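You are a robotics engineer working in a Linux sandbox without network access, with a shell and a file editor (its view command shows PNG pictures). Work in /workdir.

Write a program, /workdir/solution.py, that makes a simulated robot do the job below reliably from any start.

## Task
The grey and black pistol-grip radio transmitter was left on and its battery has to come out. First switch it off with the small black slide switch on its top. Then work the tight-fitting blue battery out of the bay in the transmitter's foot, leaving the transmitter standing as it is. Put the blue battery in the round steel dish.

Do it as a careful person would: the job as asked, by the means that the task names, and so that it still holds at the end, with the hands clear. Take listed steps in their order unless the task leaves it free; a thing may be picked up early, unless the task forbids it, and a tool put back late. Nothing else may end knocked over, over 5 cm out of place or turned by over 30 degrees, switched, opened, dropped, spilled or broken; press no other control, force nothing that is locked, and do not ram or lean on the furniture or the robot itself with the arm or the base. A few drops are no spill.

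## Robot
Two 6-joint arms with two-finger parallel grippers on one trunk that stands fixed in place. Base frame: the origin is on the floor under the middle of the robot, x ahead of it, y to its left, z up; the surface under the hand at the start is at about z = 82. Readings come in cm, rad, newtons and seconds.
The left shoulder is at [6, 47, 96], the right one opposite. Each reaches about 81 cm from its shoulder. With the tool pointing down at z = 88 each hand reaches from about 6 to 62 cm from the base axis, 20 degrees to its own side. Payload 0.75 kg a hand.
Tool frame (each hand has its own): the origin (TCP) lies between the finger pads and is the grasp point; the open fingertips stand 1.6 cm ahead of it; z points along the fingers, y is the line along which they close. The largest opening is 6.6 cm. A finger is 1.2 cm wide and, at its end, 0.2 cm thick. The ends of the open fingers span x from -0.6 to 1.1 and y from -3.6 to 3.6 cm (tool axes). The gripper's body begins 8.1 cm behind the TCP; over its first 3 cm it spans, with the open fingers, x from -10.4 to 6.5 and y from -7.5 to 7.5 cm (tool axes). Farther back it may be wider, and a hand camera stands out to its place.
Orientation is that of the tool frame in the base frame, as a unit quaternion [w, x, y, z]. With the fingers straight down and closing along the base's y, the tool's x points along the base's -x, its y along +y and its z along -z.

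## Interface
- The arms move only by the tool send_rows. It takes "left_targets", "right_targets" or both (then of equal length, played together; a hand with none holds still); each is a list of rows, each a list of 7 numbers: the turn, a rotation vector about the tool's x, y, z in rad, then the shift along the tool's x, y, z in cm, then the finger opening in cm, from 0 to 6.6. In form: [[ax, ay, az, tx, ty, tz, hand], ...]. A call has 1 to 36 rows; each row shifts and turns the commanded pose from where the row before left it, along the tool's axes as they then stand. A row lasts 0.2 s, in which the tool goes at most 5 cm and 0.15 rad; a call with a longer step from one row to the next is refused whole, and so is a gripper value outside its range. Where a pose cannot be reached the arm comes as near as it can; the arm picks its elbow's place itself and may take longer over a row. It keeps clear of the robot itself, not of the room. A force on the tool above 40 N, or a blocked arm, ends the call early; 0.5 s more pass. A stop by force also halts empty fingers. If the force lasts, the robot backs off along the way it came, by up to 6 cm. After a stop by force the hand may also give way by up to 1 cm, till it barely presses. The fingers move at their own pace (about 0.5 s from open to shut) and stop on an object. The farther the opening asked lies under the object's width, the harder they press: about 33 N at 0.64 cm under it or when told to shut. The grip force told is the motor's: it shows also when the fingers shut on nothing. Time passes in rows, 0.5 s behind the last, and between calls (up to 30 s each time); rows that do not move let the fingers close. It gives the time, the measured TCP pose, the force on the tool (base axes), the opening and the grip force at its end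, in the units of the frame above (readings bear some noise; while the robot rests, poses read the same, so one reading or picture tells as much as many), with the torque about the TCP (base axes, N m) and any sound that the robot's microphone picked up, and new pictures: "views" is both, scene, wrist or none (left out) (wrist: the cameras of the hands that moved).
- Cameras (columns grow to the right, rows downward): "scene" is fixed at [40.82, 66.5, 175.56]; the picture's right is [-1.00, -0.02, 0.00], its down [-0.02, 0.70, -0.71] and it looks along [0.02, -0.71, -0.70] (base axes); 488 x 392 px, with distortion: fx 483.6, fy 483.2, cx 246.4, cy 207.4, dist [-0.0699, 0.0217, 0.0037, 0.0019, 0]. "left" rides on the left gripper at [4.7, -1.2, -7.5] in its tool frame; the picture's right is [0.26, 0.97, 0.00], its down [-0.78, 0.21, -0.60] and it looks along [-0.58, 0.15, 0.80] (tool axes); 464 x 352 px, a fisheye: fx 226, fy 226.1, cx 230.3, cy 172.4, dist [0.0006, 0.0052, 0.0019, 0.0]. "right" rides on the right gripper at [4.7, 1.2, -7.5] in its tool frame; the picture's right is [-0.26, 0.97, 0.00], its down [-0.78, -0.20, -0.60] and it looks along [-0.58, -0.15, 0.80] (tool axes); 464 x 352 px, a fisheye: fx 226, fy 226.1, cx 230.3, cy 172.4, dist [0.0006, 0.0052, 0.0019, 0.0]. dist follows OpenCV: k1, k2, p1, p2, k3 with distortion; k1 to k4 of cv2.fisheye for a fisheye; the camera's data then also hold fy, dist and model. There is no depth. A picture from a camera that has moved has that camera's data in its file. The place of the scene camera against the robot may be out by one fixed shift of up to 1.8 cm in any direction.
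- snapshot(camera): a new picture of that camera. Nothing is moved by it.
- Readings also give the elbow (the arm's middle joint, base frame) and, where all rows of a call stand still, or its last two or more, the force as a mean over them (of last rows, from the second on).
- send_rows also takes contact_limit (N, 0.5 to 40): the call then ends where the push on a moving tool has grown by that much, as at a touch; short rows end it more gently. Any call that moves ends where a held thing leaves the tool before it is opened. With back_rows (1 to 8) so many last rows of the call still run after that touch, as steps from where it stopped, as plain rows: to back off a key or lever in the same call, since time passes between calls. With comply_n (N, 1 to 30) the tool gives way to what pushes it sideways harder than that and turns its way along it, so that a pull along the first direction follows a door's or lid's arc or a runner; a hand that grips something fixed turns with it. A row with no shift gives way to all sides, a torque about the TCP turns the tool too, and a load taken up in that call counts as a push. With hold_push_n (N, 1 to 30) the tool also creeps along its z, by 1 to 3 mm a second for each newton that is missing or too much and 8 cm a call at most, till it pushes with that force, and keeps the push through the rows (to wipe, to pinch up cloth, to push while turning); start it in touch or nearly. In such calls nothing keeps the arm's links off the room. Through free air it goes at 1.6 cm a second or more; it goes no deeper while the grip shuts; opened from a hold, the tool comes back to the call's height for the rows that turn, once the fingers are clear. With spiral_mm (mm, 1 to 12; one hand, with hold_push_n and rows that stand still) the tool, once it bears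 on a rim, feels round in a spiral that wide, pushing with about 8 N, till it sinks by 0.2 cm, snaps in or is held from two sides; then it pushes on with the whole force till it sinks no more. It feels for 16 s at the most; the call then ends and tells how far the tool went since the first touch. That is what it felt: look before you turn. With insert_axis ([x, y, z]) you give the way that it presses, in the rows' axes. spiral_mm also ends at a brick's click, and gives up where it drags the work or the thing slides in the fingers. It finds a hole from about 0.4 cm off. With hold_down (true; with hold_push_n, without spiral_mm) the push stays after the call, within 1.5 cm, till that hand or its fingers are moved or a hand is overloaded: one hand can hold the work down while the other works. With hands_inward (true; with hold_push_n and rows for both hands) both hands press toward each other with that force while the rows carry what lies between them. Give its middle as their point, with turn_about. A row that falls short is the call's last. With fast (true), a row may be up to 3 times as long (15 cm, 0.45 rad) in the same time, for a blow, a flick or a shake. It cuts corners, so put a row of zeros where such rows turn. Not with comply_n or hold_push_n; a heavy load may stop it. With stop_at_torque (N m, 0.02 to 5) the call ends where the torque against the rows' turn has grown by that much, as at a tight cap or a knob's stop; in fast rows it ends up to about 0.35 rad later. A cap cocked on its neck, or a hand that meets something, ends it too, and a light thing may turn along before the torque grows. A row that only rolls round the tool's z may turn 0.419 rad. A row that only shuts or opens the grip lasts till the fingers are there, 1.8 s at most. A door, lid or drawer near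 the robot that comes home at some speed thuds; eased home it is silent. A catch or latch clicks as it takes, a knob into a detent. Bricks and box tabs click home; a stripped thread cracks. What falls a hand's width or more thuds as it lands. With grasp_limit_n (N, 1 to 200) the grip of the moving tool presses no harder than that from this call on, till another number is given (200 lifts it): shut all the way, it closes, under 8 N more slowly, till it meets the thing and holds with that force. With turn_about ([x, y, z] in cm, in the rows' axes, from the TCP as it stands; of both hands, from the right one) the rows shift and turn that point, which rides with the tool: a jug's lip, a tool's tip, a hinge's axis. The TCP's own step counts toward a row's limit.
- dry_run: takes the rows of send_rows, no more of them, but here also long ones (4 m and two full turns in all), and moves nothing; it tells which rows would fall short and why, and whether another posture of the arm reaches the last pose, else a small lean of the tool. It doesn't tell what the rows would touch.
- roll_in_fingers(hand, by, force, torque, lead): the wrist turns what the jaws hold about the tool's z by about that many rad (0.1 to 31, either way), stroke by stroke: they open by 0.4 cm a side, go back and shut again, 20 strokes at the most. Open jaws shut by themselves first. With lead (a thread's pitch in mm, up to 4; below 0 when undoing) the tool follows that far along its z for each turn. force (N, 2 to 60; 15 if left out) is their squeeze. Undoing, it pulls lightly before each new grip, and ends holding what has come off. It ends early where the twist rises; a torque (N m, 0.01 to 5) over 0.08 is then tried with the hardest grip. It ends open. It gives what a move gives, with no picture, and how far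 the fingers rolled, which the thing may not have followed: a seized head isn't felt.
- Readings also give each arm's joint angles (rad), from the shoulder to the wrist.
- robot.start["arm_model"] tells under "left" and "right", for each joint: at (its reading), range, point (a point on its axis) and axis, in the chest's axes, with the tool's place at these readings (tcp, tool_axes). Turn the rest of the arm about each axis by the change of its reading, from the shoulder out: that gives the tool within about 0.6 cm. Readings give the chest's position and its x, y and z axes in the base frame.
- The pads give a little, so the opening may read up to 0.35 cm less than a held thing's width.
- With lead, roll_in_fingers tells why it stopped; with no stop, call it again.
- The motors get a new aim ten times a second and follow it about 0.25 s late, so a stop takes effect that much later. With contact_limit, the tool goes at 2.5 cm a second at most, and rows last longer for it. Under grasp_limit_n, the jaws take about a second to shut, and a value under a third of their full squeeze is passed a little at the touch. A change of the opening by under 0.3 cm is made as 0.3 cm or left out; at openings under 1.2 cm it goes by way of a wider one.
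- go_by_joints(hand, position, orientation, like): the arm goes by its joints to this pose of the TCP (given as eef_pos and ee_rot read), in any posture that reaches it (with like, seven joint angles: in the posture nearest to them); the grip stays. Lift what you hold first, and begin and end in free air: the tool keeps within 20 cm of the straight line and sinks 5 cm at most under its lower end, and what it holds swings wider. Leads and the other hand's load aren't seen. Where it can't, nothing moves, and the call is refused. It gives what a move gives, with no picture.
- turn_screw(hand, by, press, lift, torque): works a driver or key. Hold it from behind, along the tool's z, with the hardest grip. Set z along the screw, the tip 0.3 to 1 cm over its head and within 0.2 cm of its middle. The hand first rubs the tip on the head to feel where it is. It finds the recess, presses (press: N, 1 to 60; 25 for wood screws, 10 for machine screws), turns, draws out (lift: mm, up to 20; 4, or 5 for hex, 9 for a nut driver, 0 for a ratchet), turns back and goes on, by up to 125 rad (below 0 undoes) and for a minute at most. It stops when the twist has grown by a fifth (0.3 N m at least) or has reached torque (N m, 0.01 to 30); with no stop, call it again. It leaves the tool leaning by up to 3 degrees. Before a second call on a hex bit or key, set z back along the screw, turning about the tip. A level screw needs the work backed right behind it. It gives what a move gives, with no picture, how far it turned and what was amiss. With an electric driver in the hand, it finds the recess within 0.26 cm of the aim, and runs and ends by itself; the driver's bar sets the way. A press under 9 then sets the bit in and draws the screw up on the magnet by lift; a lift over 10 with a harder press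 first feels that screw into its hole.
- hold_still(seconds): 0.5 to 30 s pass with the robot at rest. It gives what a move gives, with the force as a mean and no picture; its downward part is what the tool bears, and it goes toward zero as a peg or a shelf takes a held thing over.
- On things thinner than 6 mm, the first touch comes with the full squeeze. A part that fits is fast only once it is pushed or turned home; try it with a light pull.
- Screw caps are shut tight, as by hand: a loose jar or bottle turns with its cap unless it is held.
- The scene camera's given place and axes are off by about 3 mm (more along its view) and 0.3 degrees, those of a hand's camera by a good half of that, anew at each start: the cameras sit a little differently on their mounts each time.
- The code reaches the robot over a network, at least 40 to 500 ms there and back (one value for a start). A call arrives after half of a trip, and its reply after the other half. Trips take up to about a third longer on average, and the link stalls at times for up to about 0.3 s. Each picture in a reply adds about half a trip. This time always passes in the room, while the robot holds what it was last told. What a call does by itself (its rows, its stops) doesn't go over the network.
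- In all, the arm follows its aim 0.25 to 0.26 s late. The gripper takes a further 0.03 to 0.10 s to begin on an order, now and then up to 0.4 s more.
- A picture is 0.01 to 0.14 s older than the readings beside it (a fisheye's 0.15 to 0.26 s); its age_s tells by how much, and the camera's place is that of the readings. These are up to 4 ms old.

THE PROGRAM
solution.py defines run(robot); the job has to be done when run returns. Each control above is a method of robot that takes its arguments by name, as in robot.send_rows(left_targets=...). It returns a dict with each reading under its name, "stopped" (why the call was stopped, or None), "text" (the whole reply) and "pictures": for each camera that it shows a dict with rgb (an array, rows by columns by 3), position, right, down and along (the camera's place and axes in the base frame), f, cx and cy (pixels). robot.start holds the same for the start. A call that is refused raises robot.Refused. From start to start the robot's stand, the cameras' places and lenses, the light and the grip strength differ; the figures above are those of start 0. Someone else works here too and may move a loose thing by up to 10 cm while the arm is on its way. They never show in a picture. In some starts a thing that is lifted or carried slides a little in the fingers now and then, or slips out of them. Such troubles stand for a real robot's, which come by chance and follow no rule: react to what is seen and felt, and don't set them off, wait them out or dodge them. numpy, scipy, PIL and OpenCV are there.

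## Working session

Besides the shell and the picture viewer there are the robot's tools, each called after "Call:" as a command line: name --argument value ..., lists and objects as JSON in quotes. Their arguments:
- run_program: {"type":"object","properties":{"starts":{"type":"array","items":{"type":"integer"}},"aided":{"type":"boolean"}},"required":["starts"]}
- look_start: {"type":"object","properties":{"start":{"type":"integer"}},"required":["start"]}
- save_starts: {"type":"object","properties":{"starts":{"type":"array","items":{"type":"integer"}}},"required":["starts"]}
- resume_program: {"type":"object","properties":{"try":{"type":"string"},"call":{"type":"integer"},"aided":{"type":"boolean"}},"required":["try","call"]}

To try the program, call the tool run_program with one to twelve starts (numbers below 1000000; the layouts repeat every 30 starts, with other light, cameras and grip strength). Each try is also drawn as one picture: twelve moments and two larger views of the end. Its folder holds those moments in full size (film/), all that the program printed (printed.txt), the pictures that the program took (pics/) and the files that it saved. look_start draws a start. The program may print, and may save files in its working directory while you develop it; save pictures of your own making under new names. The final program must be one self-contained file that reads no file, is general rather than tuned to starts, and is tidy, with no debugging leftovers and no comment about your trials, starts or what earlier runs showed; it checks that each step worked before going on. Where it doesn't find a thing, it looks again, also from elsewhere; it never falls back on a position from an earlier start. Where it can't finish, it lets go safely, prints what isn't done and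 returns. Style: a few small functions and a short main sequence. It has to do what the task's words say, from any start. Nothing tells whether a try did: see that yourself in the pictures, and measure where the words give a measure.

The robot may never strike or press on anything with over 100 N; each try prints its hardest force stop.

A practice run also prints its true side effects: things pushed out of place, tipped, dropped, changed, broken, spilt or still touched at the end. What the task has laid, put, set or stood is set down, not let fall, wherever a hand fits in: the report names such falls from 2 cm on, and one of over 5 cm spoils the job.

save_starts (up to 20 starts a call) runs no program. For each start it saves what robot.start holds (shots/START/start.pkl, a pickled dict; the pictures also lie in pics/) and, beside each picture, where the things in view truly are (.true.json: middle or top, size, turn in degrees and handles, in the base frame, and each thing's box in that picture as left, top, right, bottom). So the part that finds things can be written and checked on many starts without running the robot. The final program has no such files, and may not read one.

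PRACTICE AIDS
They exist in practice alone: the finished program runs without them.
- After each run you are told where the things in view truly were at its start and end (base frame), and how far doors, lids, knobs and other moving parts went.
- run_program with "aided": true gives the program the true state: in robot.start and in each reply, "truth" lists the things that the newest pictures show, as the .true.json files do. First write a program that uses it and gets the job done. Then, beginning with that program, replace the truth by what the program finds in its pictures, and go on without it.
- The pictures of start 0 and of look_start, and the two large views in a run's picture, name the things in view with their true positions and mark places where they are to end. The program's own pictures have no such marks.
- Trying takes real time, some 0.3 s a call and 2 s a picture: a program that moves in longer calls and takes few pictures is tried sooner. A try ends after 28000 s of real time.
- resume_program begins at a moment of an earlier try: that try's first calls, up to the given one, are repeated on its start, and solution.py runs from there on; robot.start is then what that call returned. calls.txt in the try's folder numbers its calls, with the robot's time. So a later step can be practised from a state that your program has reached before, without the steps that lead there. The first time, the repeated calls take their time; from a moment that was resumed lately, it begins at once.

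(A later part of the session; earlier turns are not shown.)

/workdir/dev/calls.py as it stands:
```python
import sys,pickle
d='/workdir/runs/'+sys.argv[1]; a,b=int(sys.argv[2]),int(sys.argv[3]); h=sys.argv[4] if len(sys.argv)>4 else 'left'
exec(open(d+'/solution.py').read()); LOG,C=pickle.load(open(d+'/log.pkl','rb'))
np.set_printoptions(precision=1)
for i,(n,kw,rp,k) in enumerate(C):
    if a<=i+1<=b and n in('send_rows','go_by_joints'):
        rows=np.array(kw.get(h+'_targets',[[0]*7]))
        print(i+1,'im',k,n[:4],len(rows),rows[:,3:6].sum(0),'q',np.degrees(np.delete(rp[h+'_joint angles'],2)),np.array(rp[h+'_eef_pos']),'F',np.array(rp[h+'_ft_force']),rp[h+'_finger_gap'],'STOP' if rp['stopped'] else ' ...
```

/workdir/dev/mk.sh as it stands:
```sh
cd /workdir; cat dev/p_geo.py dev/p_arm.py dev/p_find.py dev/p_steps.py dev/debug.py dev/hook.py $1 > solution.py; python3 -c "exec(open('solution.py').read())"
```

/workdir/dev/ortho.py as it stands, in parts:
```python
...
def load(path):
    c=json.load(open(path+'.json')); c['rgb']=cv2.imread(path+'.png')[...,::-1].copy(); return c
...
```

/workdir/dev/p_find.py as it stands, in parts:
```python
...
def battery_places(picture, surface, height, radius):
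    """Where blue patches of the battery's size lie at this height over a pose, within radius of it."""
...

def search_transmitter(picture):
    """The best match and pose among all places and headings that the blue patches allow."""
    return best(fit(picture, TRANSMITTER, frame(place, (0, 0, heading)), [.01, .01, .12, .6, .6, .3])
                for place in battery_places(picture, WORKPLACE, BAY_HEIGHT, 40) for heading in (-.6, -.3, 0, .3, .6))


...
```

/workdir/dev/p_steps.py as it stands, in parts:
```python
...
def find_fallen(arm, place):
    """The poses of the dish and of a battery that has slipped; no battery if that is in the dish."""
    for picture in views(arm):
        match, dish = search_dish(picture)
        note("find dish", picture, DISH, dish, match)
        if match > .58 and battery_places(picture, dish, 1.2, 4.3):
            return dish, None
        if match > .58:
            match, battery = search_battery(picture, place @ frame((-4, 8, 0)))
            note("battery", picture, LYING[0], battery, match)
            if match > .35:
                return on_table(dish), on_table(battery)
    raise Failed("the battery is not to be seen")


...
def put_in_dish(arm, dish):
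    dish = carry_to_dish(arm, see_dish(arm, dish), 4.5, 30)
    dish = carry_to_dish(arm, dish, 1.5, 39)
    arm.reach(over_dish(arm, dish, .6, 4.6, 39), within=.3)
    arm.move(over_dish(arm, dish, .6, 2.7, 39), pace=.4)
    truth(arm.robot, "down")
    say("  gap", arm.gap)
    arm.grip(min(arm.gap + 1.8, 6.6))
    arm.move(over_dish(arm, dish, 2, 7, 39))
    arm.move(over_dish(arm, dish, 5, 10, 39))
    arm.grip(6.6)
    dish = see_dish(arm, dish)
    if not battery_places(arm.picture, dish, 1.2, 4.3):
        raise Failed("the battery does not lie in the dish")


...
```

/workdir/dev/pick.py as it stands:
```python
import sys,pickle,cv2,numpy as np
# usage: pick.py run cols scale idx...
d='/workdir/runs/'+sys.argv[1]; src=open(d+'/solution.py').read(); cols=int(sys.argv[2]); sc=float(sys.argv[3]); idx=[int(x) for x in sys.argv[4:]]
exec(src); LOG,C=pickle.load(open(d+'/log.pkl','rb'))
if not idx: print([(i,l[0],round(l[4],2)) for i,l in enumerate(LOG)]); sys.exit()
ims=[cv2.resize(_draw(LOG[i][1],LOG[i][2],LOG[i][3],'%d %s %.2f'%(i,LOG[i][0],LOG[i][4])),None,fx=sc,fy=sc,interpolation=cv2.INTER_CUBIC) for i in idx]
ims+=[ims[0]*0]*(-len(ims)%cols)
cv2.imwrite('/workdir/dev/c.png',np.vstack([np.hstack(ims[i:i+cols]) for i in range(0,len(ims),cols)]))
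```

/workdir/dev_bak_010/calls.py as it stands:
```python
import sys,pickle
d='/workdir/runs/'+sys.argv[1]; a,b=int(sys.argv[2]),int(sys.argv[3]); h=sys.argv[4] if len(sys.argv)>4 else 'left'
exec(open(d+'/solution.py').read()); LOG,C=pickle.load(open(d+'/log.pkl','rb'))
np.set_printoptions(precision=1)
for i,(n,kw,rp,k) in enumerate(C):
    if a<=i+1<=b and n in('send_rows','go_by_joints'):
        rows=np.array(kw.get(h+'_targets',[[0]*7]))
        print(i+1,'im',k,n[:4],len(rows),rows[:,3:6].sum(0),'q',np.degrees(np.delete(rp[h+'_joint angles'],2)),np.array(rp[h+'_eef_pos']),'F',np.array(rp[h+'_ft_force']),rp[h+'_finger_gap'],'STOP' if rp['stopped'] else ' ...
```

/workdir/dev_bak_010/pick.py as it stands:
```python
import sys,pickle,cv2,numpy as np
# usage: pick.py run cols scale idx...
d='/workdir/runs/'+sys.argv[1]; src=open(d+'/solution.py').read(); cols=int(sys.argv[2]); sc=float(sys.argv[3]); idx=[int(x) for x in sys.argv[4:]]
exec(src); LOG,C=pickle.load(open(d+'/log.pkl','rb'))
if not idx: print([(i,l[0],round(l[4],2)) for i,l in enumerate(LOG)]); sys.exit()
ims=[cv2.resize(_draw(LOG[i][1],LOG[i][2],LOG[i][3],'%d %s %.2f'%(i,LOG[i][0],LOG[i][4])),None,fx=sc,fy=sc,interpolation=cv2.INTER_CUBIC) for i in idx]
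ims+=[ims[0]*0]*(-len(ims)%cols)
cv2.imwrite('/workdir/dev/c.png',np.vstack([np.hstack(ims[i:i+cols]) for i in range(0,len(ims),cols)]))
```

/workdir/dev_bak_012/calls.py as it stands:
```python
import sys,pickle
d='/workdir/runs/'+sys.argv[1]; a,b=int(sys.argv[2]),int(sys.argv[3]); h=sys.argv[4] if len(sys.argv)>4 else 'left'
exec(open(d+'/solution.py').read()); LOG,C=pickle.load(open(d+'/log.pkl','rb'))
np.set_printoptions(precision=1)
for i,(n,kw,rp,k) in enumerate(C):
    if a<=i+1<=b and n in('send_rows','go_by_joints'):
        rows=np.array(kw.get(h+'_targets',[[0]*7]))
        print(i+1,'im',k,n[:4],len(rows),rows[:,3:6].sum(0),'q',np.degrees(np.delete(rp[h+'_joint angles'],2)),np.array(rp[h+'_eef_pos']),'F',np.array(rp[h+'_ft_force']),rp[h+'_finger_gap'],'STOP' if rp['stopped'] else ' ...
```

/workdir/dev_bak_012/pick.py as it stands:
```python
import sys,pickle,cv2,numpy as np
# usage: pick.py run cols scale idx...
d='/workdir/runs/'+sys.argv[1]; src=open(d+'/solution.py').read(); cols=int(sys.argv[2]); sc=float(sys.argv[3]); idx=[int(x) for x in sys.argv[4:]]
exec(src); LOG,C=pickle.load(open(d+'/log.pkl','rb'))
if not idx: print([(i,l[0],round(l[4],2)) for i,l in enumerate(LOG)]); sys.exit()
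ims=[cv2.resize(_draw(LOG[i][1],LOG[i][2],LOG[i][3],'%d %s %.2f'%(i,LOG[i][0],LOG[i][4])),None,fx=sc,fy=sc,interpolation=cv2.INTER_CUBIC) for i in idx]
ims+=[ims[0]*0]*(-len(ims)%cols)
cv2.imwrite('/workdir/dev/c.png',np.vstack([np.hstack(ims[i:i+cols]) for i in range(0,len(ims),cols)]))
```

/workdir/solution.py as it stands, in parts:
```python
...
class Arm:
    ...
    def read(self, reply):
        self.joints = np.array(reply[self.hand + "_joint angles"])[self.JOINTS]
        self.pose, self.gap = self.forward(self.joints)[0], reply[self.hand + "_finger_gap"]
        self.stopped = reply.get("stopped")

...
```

Call:
run_program --starts '[29,32,37,38,15]' --aided true

```text
start 29: the program ran to its end; ended at 207 s after 170 calls; force stops 0; side effects: none; picture: runs/015_start29/film.png
truly, at the start (base frame, cm): transmitter switch middle [47.7, -5.0, 101.8], slid to 1.2 (shut 0.0, open 1.2); radio transmitter middle [49.9, -5.0, 95.1], turned 0.0 degrees; transmitter battery middle [47.1, -5.0, 85.3], turned 0.0 degrees; steel parts dish middle [47.0, 13.0, 83.2], turned -90.0 degrees; lid middle [62.0, 42.0, 98.3], turned -90.0 degrees; front foam wheel middle [56.6, -42.7, 85.0], turned -57.0 degrees; front left steering knuckle middle [57.4, -42.2, 85.0], turned to -0.0 degrees (shut -18.0, open 18.0); fuel bottle middle [62.0, 42.0, 90.4], turned -90.0 degrees; front left suspension arm middle [60.2, -41.1, 84.1], turned to -0.0 degrees (shut 0.0, open 4.0); exhaust coupler middle [60.5, -48.5, 83.3], turned -90.0 degrees
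truly, at the end (base frame, cm): transmitter switch middle [46.5, -4.9, 101.8], slid to 0.0 (shut 0.0, open 1.2); radio transmitter middle [49.9, -4.9, 95.1], turned 1.0 degrees; transmitter battery middle [48.5, 13.1, 83.1], turned -2.0 degrees; steel parts dish middle [47.2, 13.1, 83.2], turned -91.0 degrees; lid middle [62.0, 42.0, 98.3], turned -90.0 degrees; front foam wheel middle [56.6, -42.7, 85.0], turned -57.0 degrees; front left steering knuckle middle [57.4, -42.2, 85.0], turned to -0.0 degrees (shut -18.0, open 18.0); fuel bottle middle [62.0, 42.0, 90.4], turned -90.0 degrees; front left suspension arm middle [60.2, -41.1, 84.1], turned to -0.0 degrees (shut 0.0, open 4.0); exhaust coupler middle [60.5, -48.5, 83.3], turned -90.0 degrees; front belt pulley middle [62.1, -46.3, 84.2], turned to 1.4 degrees (shut 0.0, open 360.0); exhaust coupler middle [61.7, -50.0, 83.3], turned -90.0 degrees
truly, parts that move: transmitter switch slides from 0 (shut) to 12 (open) mm: 12 at the start, -0 to 12 on the way, 0 at the end; front left steering knuckle turns from -18 (shut) to 18 (open) degrees: -0 at the start, -0 to -0 on the way, -0 at the end; front left suspension arm turns from 0 (shut) to 4 (open) degrees: -0 at the start, -0 to -0 on the way, -0 at the end; transmitter steering wheel turns from -35 (shut) to 35 (open) degrees: -0 at the start, -0 to -0 on the way, -0 at the end; transmitter brake trigger turns from 0 (shut) to 22 (open) degrees: -0 at the start, -0 to -0 on the way, -0 at the end; front belt pulley turns from 0 (shut) to 360 (open) degrees: 1.4 at the start, 1.4 to 1.4 on the way, 1.4 at the end; front right suspension arm turns from 0 (shut) to 4 (open) degrees: -0 at the start, -0 to -0 on the way, -0 at the end; charger start key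 slides from 0 (shut) to 2 (open) mm: -0 at the start, -0 to -0 on the way, -0 at the end
move_battery: test drop
calls 170 time [206.8]

start 32: the program ran to its end; ended at 280 s after 223 calls; force stops 0; side effects: none; picture: runs/015_start32/film.png
truly, at the start (base frame, cm): transmitter switch middle [47.7, -5.0, 101.8], slid to 1.2 (shut 0.0, open 1.2); radio transmitter middle [49.9, -5.0, 95.1], turned 0.0 degrees; transmitter battery middle [47.1, -5.0, 85.3], turned 0.0 degrees; steel parts dish middle [47.0, 13.0, 83.2], turned -90.0 degrees; lid middle [62.0, 42.0, 98.3], turned -90.0 degrees; front foam wheel middle [56.6, -42.7, 85.0], turned -57.0 degrees; fuel bottle middle [62.0, 42.0, 90.4], turned -90.0 degrees; front left suspension arm middle [60.2, -41.1, 84.1], turned to -0.0 degrees (shut 0.0, open 4.0); exhaust coupler middle [60.5, -48.5, 83.3], turned -90.0 degrees; front belt pulley middle [62.1, -46.3, 84.2], turned to 1.4 degrees (shut 0.0, open 360.0)
truly, at the end (base frame, cm): transmitter switch middle [46.7, -4.8, 101.8], slid to 0.0 (shut 0.0, open 1.2); radio transmitter middle [50.1, -4.8, 95.1], turned 1.0 degrees; transmitter battery middle [46.8, 12.8, 83.1], turned -6.0 degrees; steel parts dish middle [47.0, 13.0, 83.2], turned -90.0 degrees; lid middle [62.0, 42.0, 98.3], turned -90.0 degrees; front foam wheel middle [56.6, -42.7, 85.0], turned -57.0 degrees; fuel bottle middle [62.0, 42.0, 90.4], turned -90.0 degrees; front left suspension arm middle [60.2, -41.1, 84.1], turned to -0.0 degrees (shut 0.0, open 4.0); exhaust coupler middle [60.5, -48.5, 83.3], turned -90.0 degrees; front left tie rod middle [62.0, -43.2, 84.9], turned to 0.0 degrees (shut -20.0, open 20.0); front belt pulley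 middle [62.1, -46.3, 84.2], turned to 1.4 degrees (shut 0.0, open 360.0); exhaust coupler middle [61.7, -50.0, 83.3], turned -90.0 degrees
truly, parts that move: transmitter switch slides from 0 (shut) to 12 (open) mm: 12 at the start, -0 to 12 on the way, 0 at the end; front left suspension arm turns from 0 (shut) to 4 (open) degrees: -0 at the start, -0 to -0 on the way, -0 at the end; front belt pulley turns from 0 (shut) to 360 (open) degrees: 1.4 at the start, 1.4 to 1.4 on the way, 1.4 at the end; transmitter steering wheel turns from -35 (shut) to 35 (open) degrees: -0 at the start, -0 to -0 on the way, 0 at the end; transmitter brake trigger turns from 0 (shut) to 22 (open) degrees: -0 at the start, -0 to -0 on the way, -0 at the end; front right suspension arm turns from 0 (shut) to 4 (open) degrees: -0 at the start, -0 to -0 on the way, -0 at the end; front right steering knuckle turns from -18 (shut) to 18 (open) degrees: -0 at the start, -0 to -0 on the way, -0 at the end; tank lid turns from 0 (shut) to 85 (open) degrees: -0 at the start, -0 to -0 on the way, -0 at the end
  STOP 92 send_rows stopped in row 4 (left hand): the held thing left the tool; the commanded pose is now the measured one
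move_battery: a move was stopped (stopped in row 4 (left hand): the held thing left the tool; the commanded pose is now the measured one)
move_battery: test drop
calls 223 time [279.7]

start 37: the program ran to its end; ended at 208 s after 170 calls; force stops 0; side effects: none; picture: runs/015_start37/film.png
truly, at the start (base frame, cm): transmitter switch middle [47.7, 0.0, 101.8], slid to 1.2 (shut 0.0, open 1.2); radio transmitter middle [49.9, 0.0, 95.1], turned 0.0 degrees; transmitter battery middle [47.1, 0.0, 85.3], turned 0.0 degrees; steel parts dish middle [47.0, 18.0, 83.2], turned -90.0 degrees; lid middle [62.0, 47.0, 98.3], turned -90.0 degrees; front foam wheel middle [56.6, -37.7, 85.0], turned -57.0 degrees; fuel bottle middle [62.0, 47.0, 90.4], turned -90.0 degrees; exhaust coupler middle [60.5, -43.5, 83.3], turned -90.0 degrees
truly, at the end (base frame, cm): transmitter switch middle [46.6, 0.1, 101.8], slid to 0.0 (shut 0.0, open 1.2); radio transmitter middle [50.1, 0.1, 95.1], turned 1.0 degrees; transmitter battery middle [47.8, 18.1, 83.1], turned 0.0 degrees; steel parts dish middle [47.1, 18.0, 83.2], turned -90.0 degrees; lid middle [62.0, 47.0, 98.3], turned -90.0 degrees; front foam wheel middle [56.6, -37.7, 85.0], turned -57.0 degrees; fuel bottle middle [62.0, 47.0, 90.4], turned -90.0 degrees; exhaust coupler middle [60.5, -43.5, 83.3], turned -90.0 degrees; front left suspension arm middle [60.2, -36.1, 84.1], turned to -0.0 degrees (shut 0.0, open 4.0); front belt pulley middle [62.1, -41.3, 84.2], turned to 1.4 degrees (shut 0.0, open 360.0); exhaust coupler middle [61.7, -45.0, 83.3], turned -90.0 degrees
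truly, parts that move: transmitter switch slides from 0 (shut) to 12 (open) mm: 12 at the start, -0 to 12 on the way, 0 at the end; transmitter steering wheel turns from -35 (shut) to 35 (open) degrees: -0 at the start, -0 to -0 on the way, -0 at the end; front left suspension arm turns from 0 (shut) to 4 (open) degrees: -0 at the start, -0 to -0 on the way, -0 at the end; front belt pulley turns from 0 (shut) to 360 (open) degrees: 1.4 at the start, 1.4 to 1.4 on the way, 1.4 at the end; front right suspension arm turns from 0 (shut) to 4 (open) degrees: -0 at the start, -0 to -0 on the way, -0 at the end; transmitter brake trigger turns from 0 (shut) to 22 (open) degrees: -0 at the start, -0 to -0 on the way, -0 at the end; tank lid turns from 0 (shut) to 85 (open) degrees: -0 at the start, -0 to -0 on the way, -0 at the end; charger start key slides from 0 (shut) to 2 (open) mm: -0 at the start, -0 to -0 on the way, -0 at the end
move_battery: test drop
calls 170 time [208.3]

start 38: the program ran to its end; ended at 223 s after 189 calls; force stops 0; side effects: none; picture: runs/015_start38/film.png
truly, at the start (base frame, cm): transmitter switch middle [47.7, -5.0, 101.8], slid to 1.2 (shut 0.0, open 1.2); radio transmitter middle [49.9, -5.0, 95.1], turned 0.0 degrees; transmitter battery middle [47.1, -5.0, 85.3], turned 0.0 degrees; steel parts dish middle [47.0, 13.0, 83.2], turned -90.0 degrees; lid middle [62.0, 42.0, 98.3], turned -90.0 degrees; front foam wheel middle [56.6, -42.7, 85.0], turned -57.0 degrees; fuel bottle middle [62.0, 42.0, 90.4], turned -90.0 degrees; front left suspension arm middle [60.2, -41.1, 84.1], turned to -0.0 degrees (shut 0.0, open 4.0); exhaust coupler middle [60.5, -48.5, 83.3], turned -90.0 degrees
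truly, at the end (base frame, cm): transmitter switch middle [46.7, -5.0, 101.8], slid to 0.0 (shut 0.0, open 1.2); radio transmitter middle [50.1, -4.9, 95.1], turned 1.0 degrees; transmitter battery middle [56.4, 12.8, 83.1], turned 90.0 degrees; steel parts dish middle [56.4, 12.7, 83.2], turned -89.0 degrees; lid middle [62.0, 42.0, 98.3], turned -90.0 degrees; front foam wheel middle [56.6, -42.7, 85.0], turned -57.0 degrees; fuel bottle middle [62.0, 42.0, 90.4], turned -90.0 degrees; front left suspension arm middle [60.2, -41.1, 84.1], turned to -0.0 degrees (shut 0.0, open 4.0); exhaust coupler middle [60.5, -48.5, 83.3], turned -90.0 degrees; front belt pulley middle [62.1, -46.3, 84.2], turned to 1.4 degrees (shut 0.0, open 360.0); exhaust coupler middle [61.7, -50.0, 83.3], turned -90.0 degrees
truly, parts that move: transmitter switch slides from 0 (shut) to 12 (open) mm: 12 at the start, -0 to 12 on the way, 0 at the end; front left suspension arm turns from 0 (shut) to 4 (open) degrees: -0 at the start, -0 to -0 on the way, -0 at the end; transmitter steering wheel turns from -35 (shut) to 35 (open) degrees: -0 at the start, -0 to -0 on the way, -0 at the end; transmitter brake trigger turns from 0 (shut) to 22 (open) degrees: -0 at the start, -0 to -0 on the way, -0 at the end; front right suspension arm turns from 0 (shut) to 4 (open) degrees: -0 at the start, -0 to -0 on the way, -0 at the end; front belt pulley turns from 0 (shut) to 360 (open) degrees: 1.4 at the start, 1.4 to 1.4 on the way, 1.4 at the end; front right steering knuckle turns from -18 (shut) to 18 (open) degrees: -0 at the start, -0 to -0 on the way, -0 at the end; tank lid turns from 0 (shut) to 85 (open) degrees: -0 at the start, -0 to -0 on the way, -0 at the end
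move_battery: test drop
calls 189 time [223.1]

start 15: the program ran to its end; ended at 199 s after 166 calls; force stops 0; side effects: none; picture: runs/015_start15/film.png
truly, at the start (base frame, cm): transmitter switch middle [52.7, -5.0, 101.8], slid to 1.2 (shut 0.0, open 1.2); radio transmitter middle [54.9, -5.0, 95.1], turned 0.0 degrees; transmitter battery middle [52.1, -5.0, 85.3], turned 0.0 degrees; steel parts dish middle [52.0, 13.0, 83.2], turned -90.0 degrees; lid middle [67.0, 42.0, 98.3], turned -90.0 degrees; front foam wheel middle [61.6, -42.7, 85.0], turned -57.0 degrees
truly, at the end (base frame, cm): transmitter switch middle [51.6, -4.8, 101.8], slid to 0.0 (shut 0.0, open 1.2); radio transmitter middle [55.1, -4.8, 95.1], turned 1.0 degrees; transmitter battery middle [49.0, 11.2, 84.3], turned 13.0 degrees; steel parts dish middle [52.0, 13.0, 83.2], turned -90.0 degrees; front foam wheel middle [61.6, -42.7, 85.0], turned -57.0 degrees; front left steering knuckle middle [62.4, -42.2, 85.0], turned to -0.0 degrees (shut -18.0, open 18.0)
truly, parts that move: transmitter switch slides from 0 (shut) to 12 (open) mm: 12 at the start, -0 to 12 on the way, 0 at the end; transmitter steering wheel turns from -35 (shut) to 35 (open) degrees: -0 at the start, -0 to -0 on the way, -0 at the end; front left steering knuckle turns from -18 (shut) to 18 (open) degrees: -0 at the start, -0 to -0 on the way, -0 at the end; transmitter brake trigger turns from 0 (shut) to 22 (open) degrees: -0 at the start, -0 to -0 on the way, -0 at the end; front left suspension arm turns from 0 (shut) to 4 (open) degrees: -0 at the start, -0 to -0 on the way, -0 at the end; front belt pulley turns from 0 (shut) to 360 (open) degrees: 1.4 at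 the start, 1.4 to 1.4 on the way, 1.4 at the end; front right suspension arm turns from 0 (shut) to 4 (open) degrees: -0 at the start, -0 to -0 on the way, -0 at the end; tank lid turns from 0 (shut) to 85 (open) degrees: -0 at the start, -0 to -0 on the way, -0 at the end
move_battery: test drop
move_battery: the battery is out of reach
move_battery: the battery is out of reach
move_battery: the battery is out of reach
move_battery: the battery is out of reach
move_battery: the battery is out of reach
move_battery: the battery is out of reach
Not done: the battery is not in the dish (move_battery failed again and again).
calls 166 time [199.0]
```

```bash
cd /workdir && sed -n '/take gap/,/T trouble/p' runs/015_start32/detail.txt | cut -c1-170 | head -6; python3 dev/calls.py 015_start32 84 93; sed -n '/T trouble/,$p' runs/015_start15/detail.txt | cut -c1-170 | head -3;  python3 - <<'E'
import pickle,numpy as np
np.set_printoptions(precision=2,suppress=True)
for d,i in (('015_start32',91),('013_start33',98),('013_start33',139)):
    LOG,C=pickle.load(open('/workdir/runs/%s/log.pkl'%d,'rb'))
    print(np.array(C[i][1]['left_targets'])[:,:6].round(2).tolist(), C[i][2]['text'].split('chest axes')[1][60:].replace('\n',' | '), C[i-1][2].get('time_s'),C[i][2]['time_s'])
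E
python3 dev/pick.py 015_start15 4 1 | tr -d "' " | cut -c330-620
```

```text
  take gap 1.98
18:f0.72/0.2   lift [-0.08 -0.05 -0.19] [0. 2. 0.] 1.98
19:f0.68/0.1   lift [-0.04 -0.02  0.09] [-0.  2.  1.] 1.98
20:f0.59/0.3   lift [0.14 0.02 0.74] [0. 3. 1.] 1.98
21:f0.53/0.1   lift [0.3  0.06 1.8 ] [0. 2. 0.] 1.98
  T trouble  switch[-0.0] mitter[[50.1, -4.8, 95.1], 0.0, 0] attery[[45.5, -4.8, 85.8], -2.0, 10]
86 im 20 send 2 [-0.5  0.  -0.3] q [ 65.7  56.5  55.4 -67.9  59.1 100.3] [46.5 -4.1 86.6] F [  6.7 -15.4  -8.6] 1.98  
89 im 21 send 2 [-0.5  0.  -0.3] q [ 65.6  55.6  55.4 -67.6  59.2  99.5] [46.6 -4.1 87.5] F [ 11.4 -27.4  -7.4] 1.98  
92 im 22 send 4 [ 1.8 -0.3 -3.5] q [ 69.6  53.1  61.9 -71.7  62.5 107.2] [43.  -4.1 87.7] F [-0.7  3.2 -0.6] 0.0 STOP 
22:f0.76/0.4   T trouble  switch[-0.0] mitter[[55.0, -4.8, 95.1], 1.0, 0] attery[[49.0, 11.2, 84.3], 13.0, 27]
24:f0.81 25:r0.69/1.0 26:f0.80 27:b0.59   T trouble  switch[-0.0] mitter[[55.0, -4.8, 95.1], 1.0, 0] attery[[49.0, 11.2, 84.3], 13.0, 27]
29:f0.80 30:r0.69/1.1 31:f0.80 32:b0.60   T trouble  switch[-0.0] mitter[[55.0, -4.8, 95.1], 1.0, 0] attery[[49.0, 11.2, 84.3], 13.0, 27]
[[0.0, -0.02, -0.0, 0.42, -0.19, -0.98], [-0.0, -0.01, -0.0, 0.48, -0.03, -0.83], [-0.0, -0.01, -0.0, 0.47, -0.03, -0.84], [-0.0, -0.01, -0.0, 0.46, -0.02, -0.84]] d in row 4 (left hand): the held thing left the tool; the commanded pose is now the measured one None 111.0
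[[0.01, -0.01, -0.0, 0.53, -0.08, -0.79], [0.0, -0.0, -0.01, 0.36, -0.05, -0.87], [-0.0, -0.0, -0.01, 0.35, 0.07, -0.87], [0.0, -0.0, -0.01, 0.35, -0.05, -0.87]]  | stopped in row 4 (left hand): the held thing left the tool; the commanded pose is now the measured one None 113.3
[[-0.0, -0.01, 0.0, 0.48, 0.04, -0.75], [0.0, -0.0, -0.0, 0.29, -0.04, -0.83], [0.0, -0.0, -0.0, 0.29, -0.04, -0.83], [0.0, -0.0, -0.0, 0.29, -0.04, -0.83]] d in row 4 (left hand): the held thing left the tool; the commanded pose is now the measured one None 157.4
finddish,np.float64(0.79)),(13,rough,np.float64(0.74)),(14,fine,np.float64(0.74)),(15,fine,np.float64(0.68)),(16,fine,np.float64(0.57)),(17,fine,np.float64(0.6)),(18,fine,np.float64(0.69)),(19,fine,np.float64(0.7)),(20,fine,np.float64(0.63)),(21,fine,np.float64(0.63)),(22,fine,np.float64(0.
```

```bash
cd /workdir && python3 - <<'E'
def sub(path, old, new, n=1):
    s=open(path).read(); assert s.count(old)==n,(path,old,s.count(old)); open(path,'w').write(s.replace(old,new))
sub('dev/p_steps.py','if match > .58 and battery_places(picture, dish, 1.2, 4.3):','if match > .58 and battery_is_in(picture, dish):')
sub('dev/p_steps.py','if not battery_places(arm.picture, dish, 1.2, 4.3):','if not battery_is_in(arm.picture, dish):')
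sub('dev/p_find.py','''def search_transmitter(picture):''','''def battery_is_in(picture, dish):
    return bool(battery_places(picture, dish, 1.8, 5))


def search_transmitter(picture):''')
E
sh dev/mk.sh; cat > dev/t32.py <<'E'
import sys,pickle,re,glob
exec(open('/workdir/solution.py').read())
for d in sorted(glob.glob('/workdir/runs/01[2345]_start*')):
    LOG,C=pickle.load(open(d+'/log.pkl','rb')); o=[]
    for i,(tag,pic,model,pose,match) in enumerate(LOG):
        if tag=='find dish' and model is not None and match>.58:
            r=[norm((p-pose[:3,3])[:2]) for p in battery_places(pic,pose,1.8,9)]
            if r and not o: o.append(np.round(r,1))
    if o: print(d[14:],*o,end='; ')
E
python3 dev/t32.py
```

```text
012_start20 [3.6 3.9]; 012_start21 [7.5]; 012_start25 [1.4]; 013_start21 [7.7]; 013_start31 [8.8]; 013_start33 [8.]; 014_start21 [7.7]; 014_start29 [7.7]; 014_start32 [6.8]; 014_start33 [8.2]; 015_start15 [4.2]; 015_start29 [7.3]; 015_start32 [7.]; 015_start37 [6.9]; 015_start38 [7.9]; 
```

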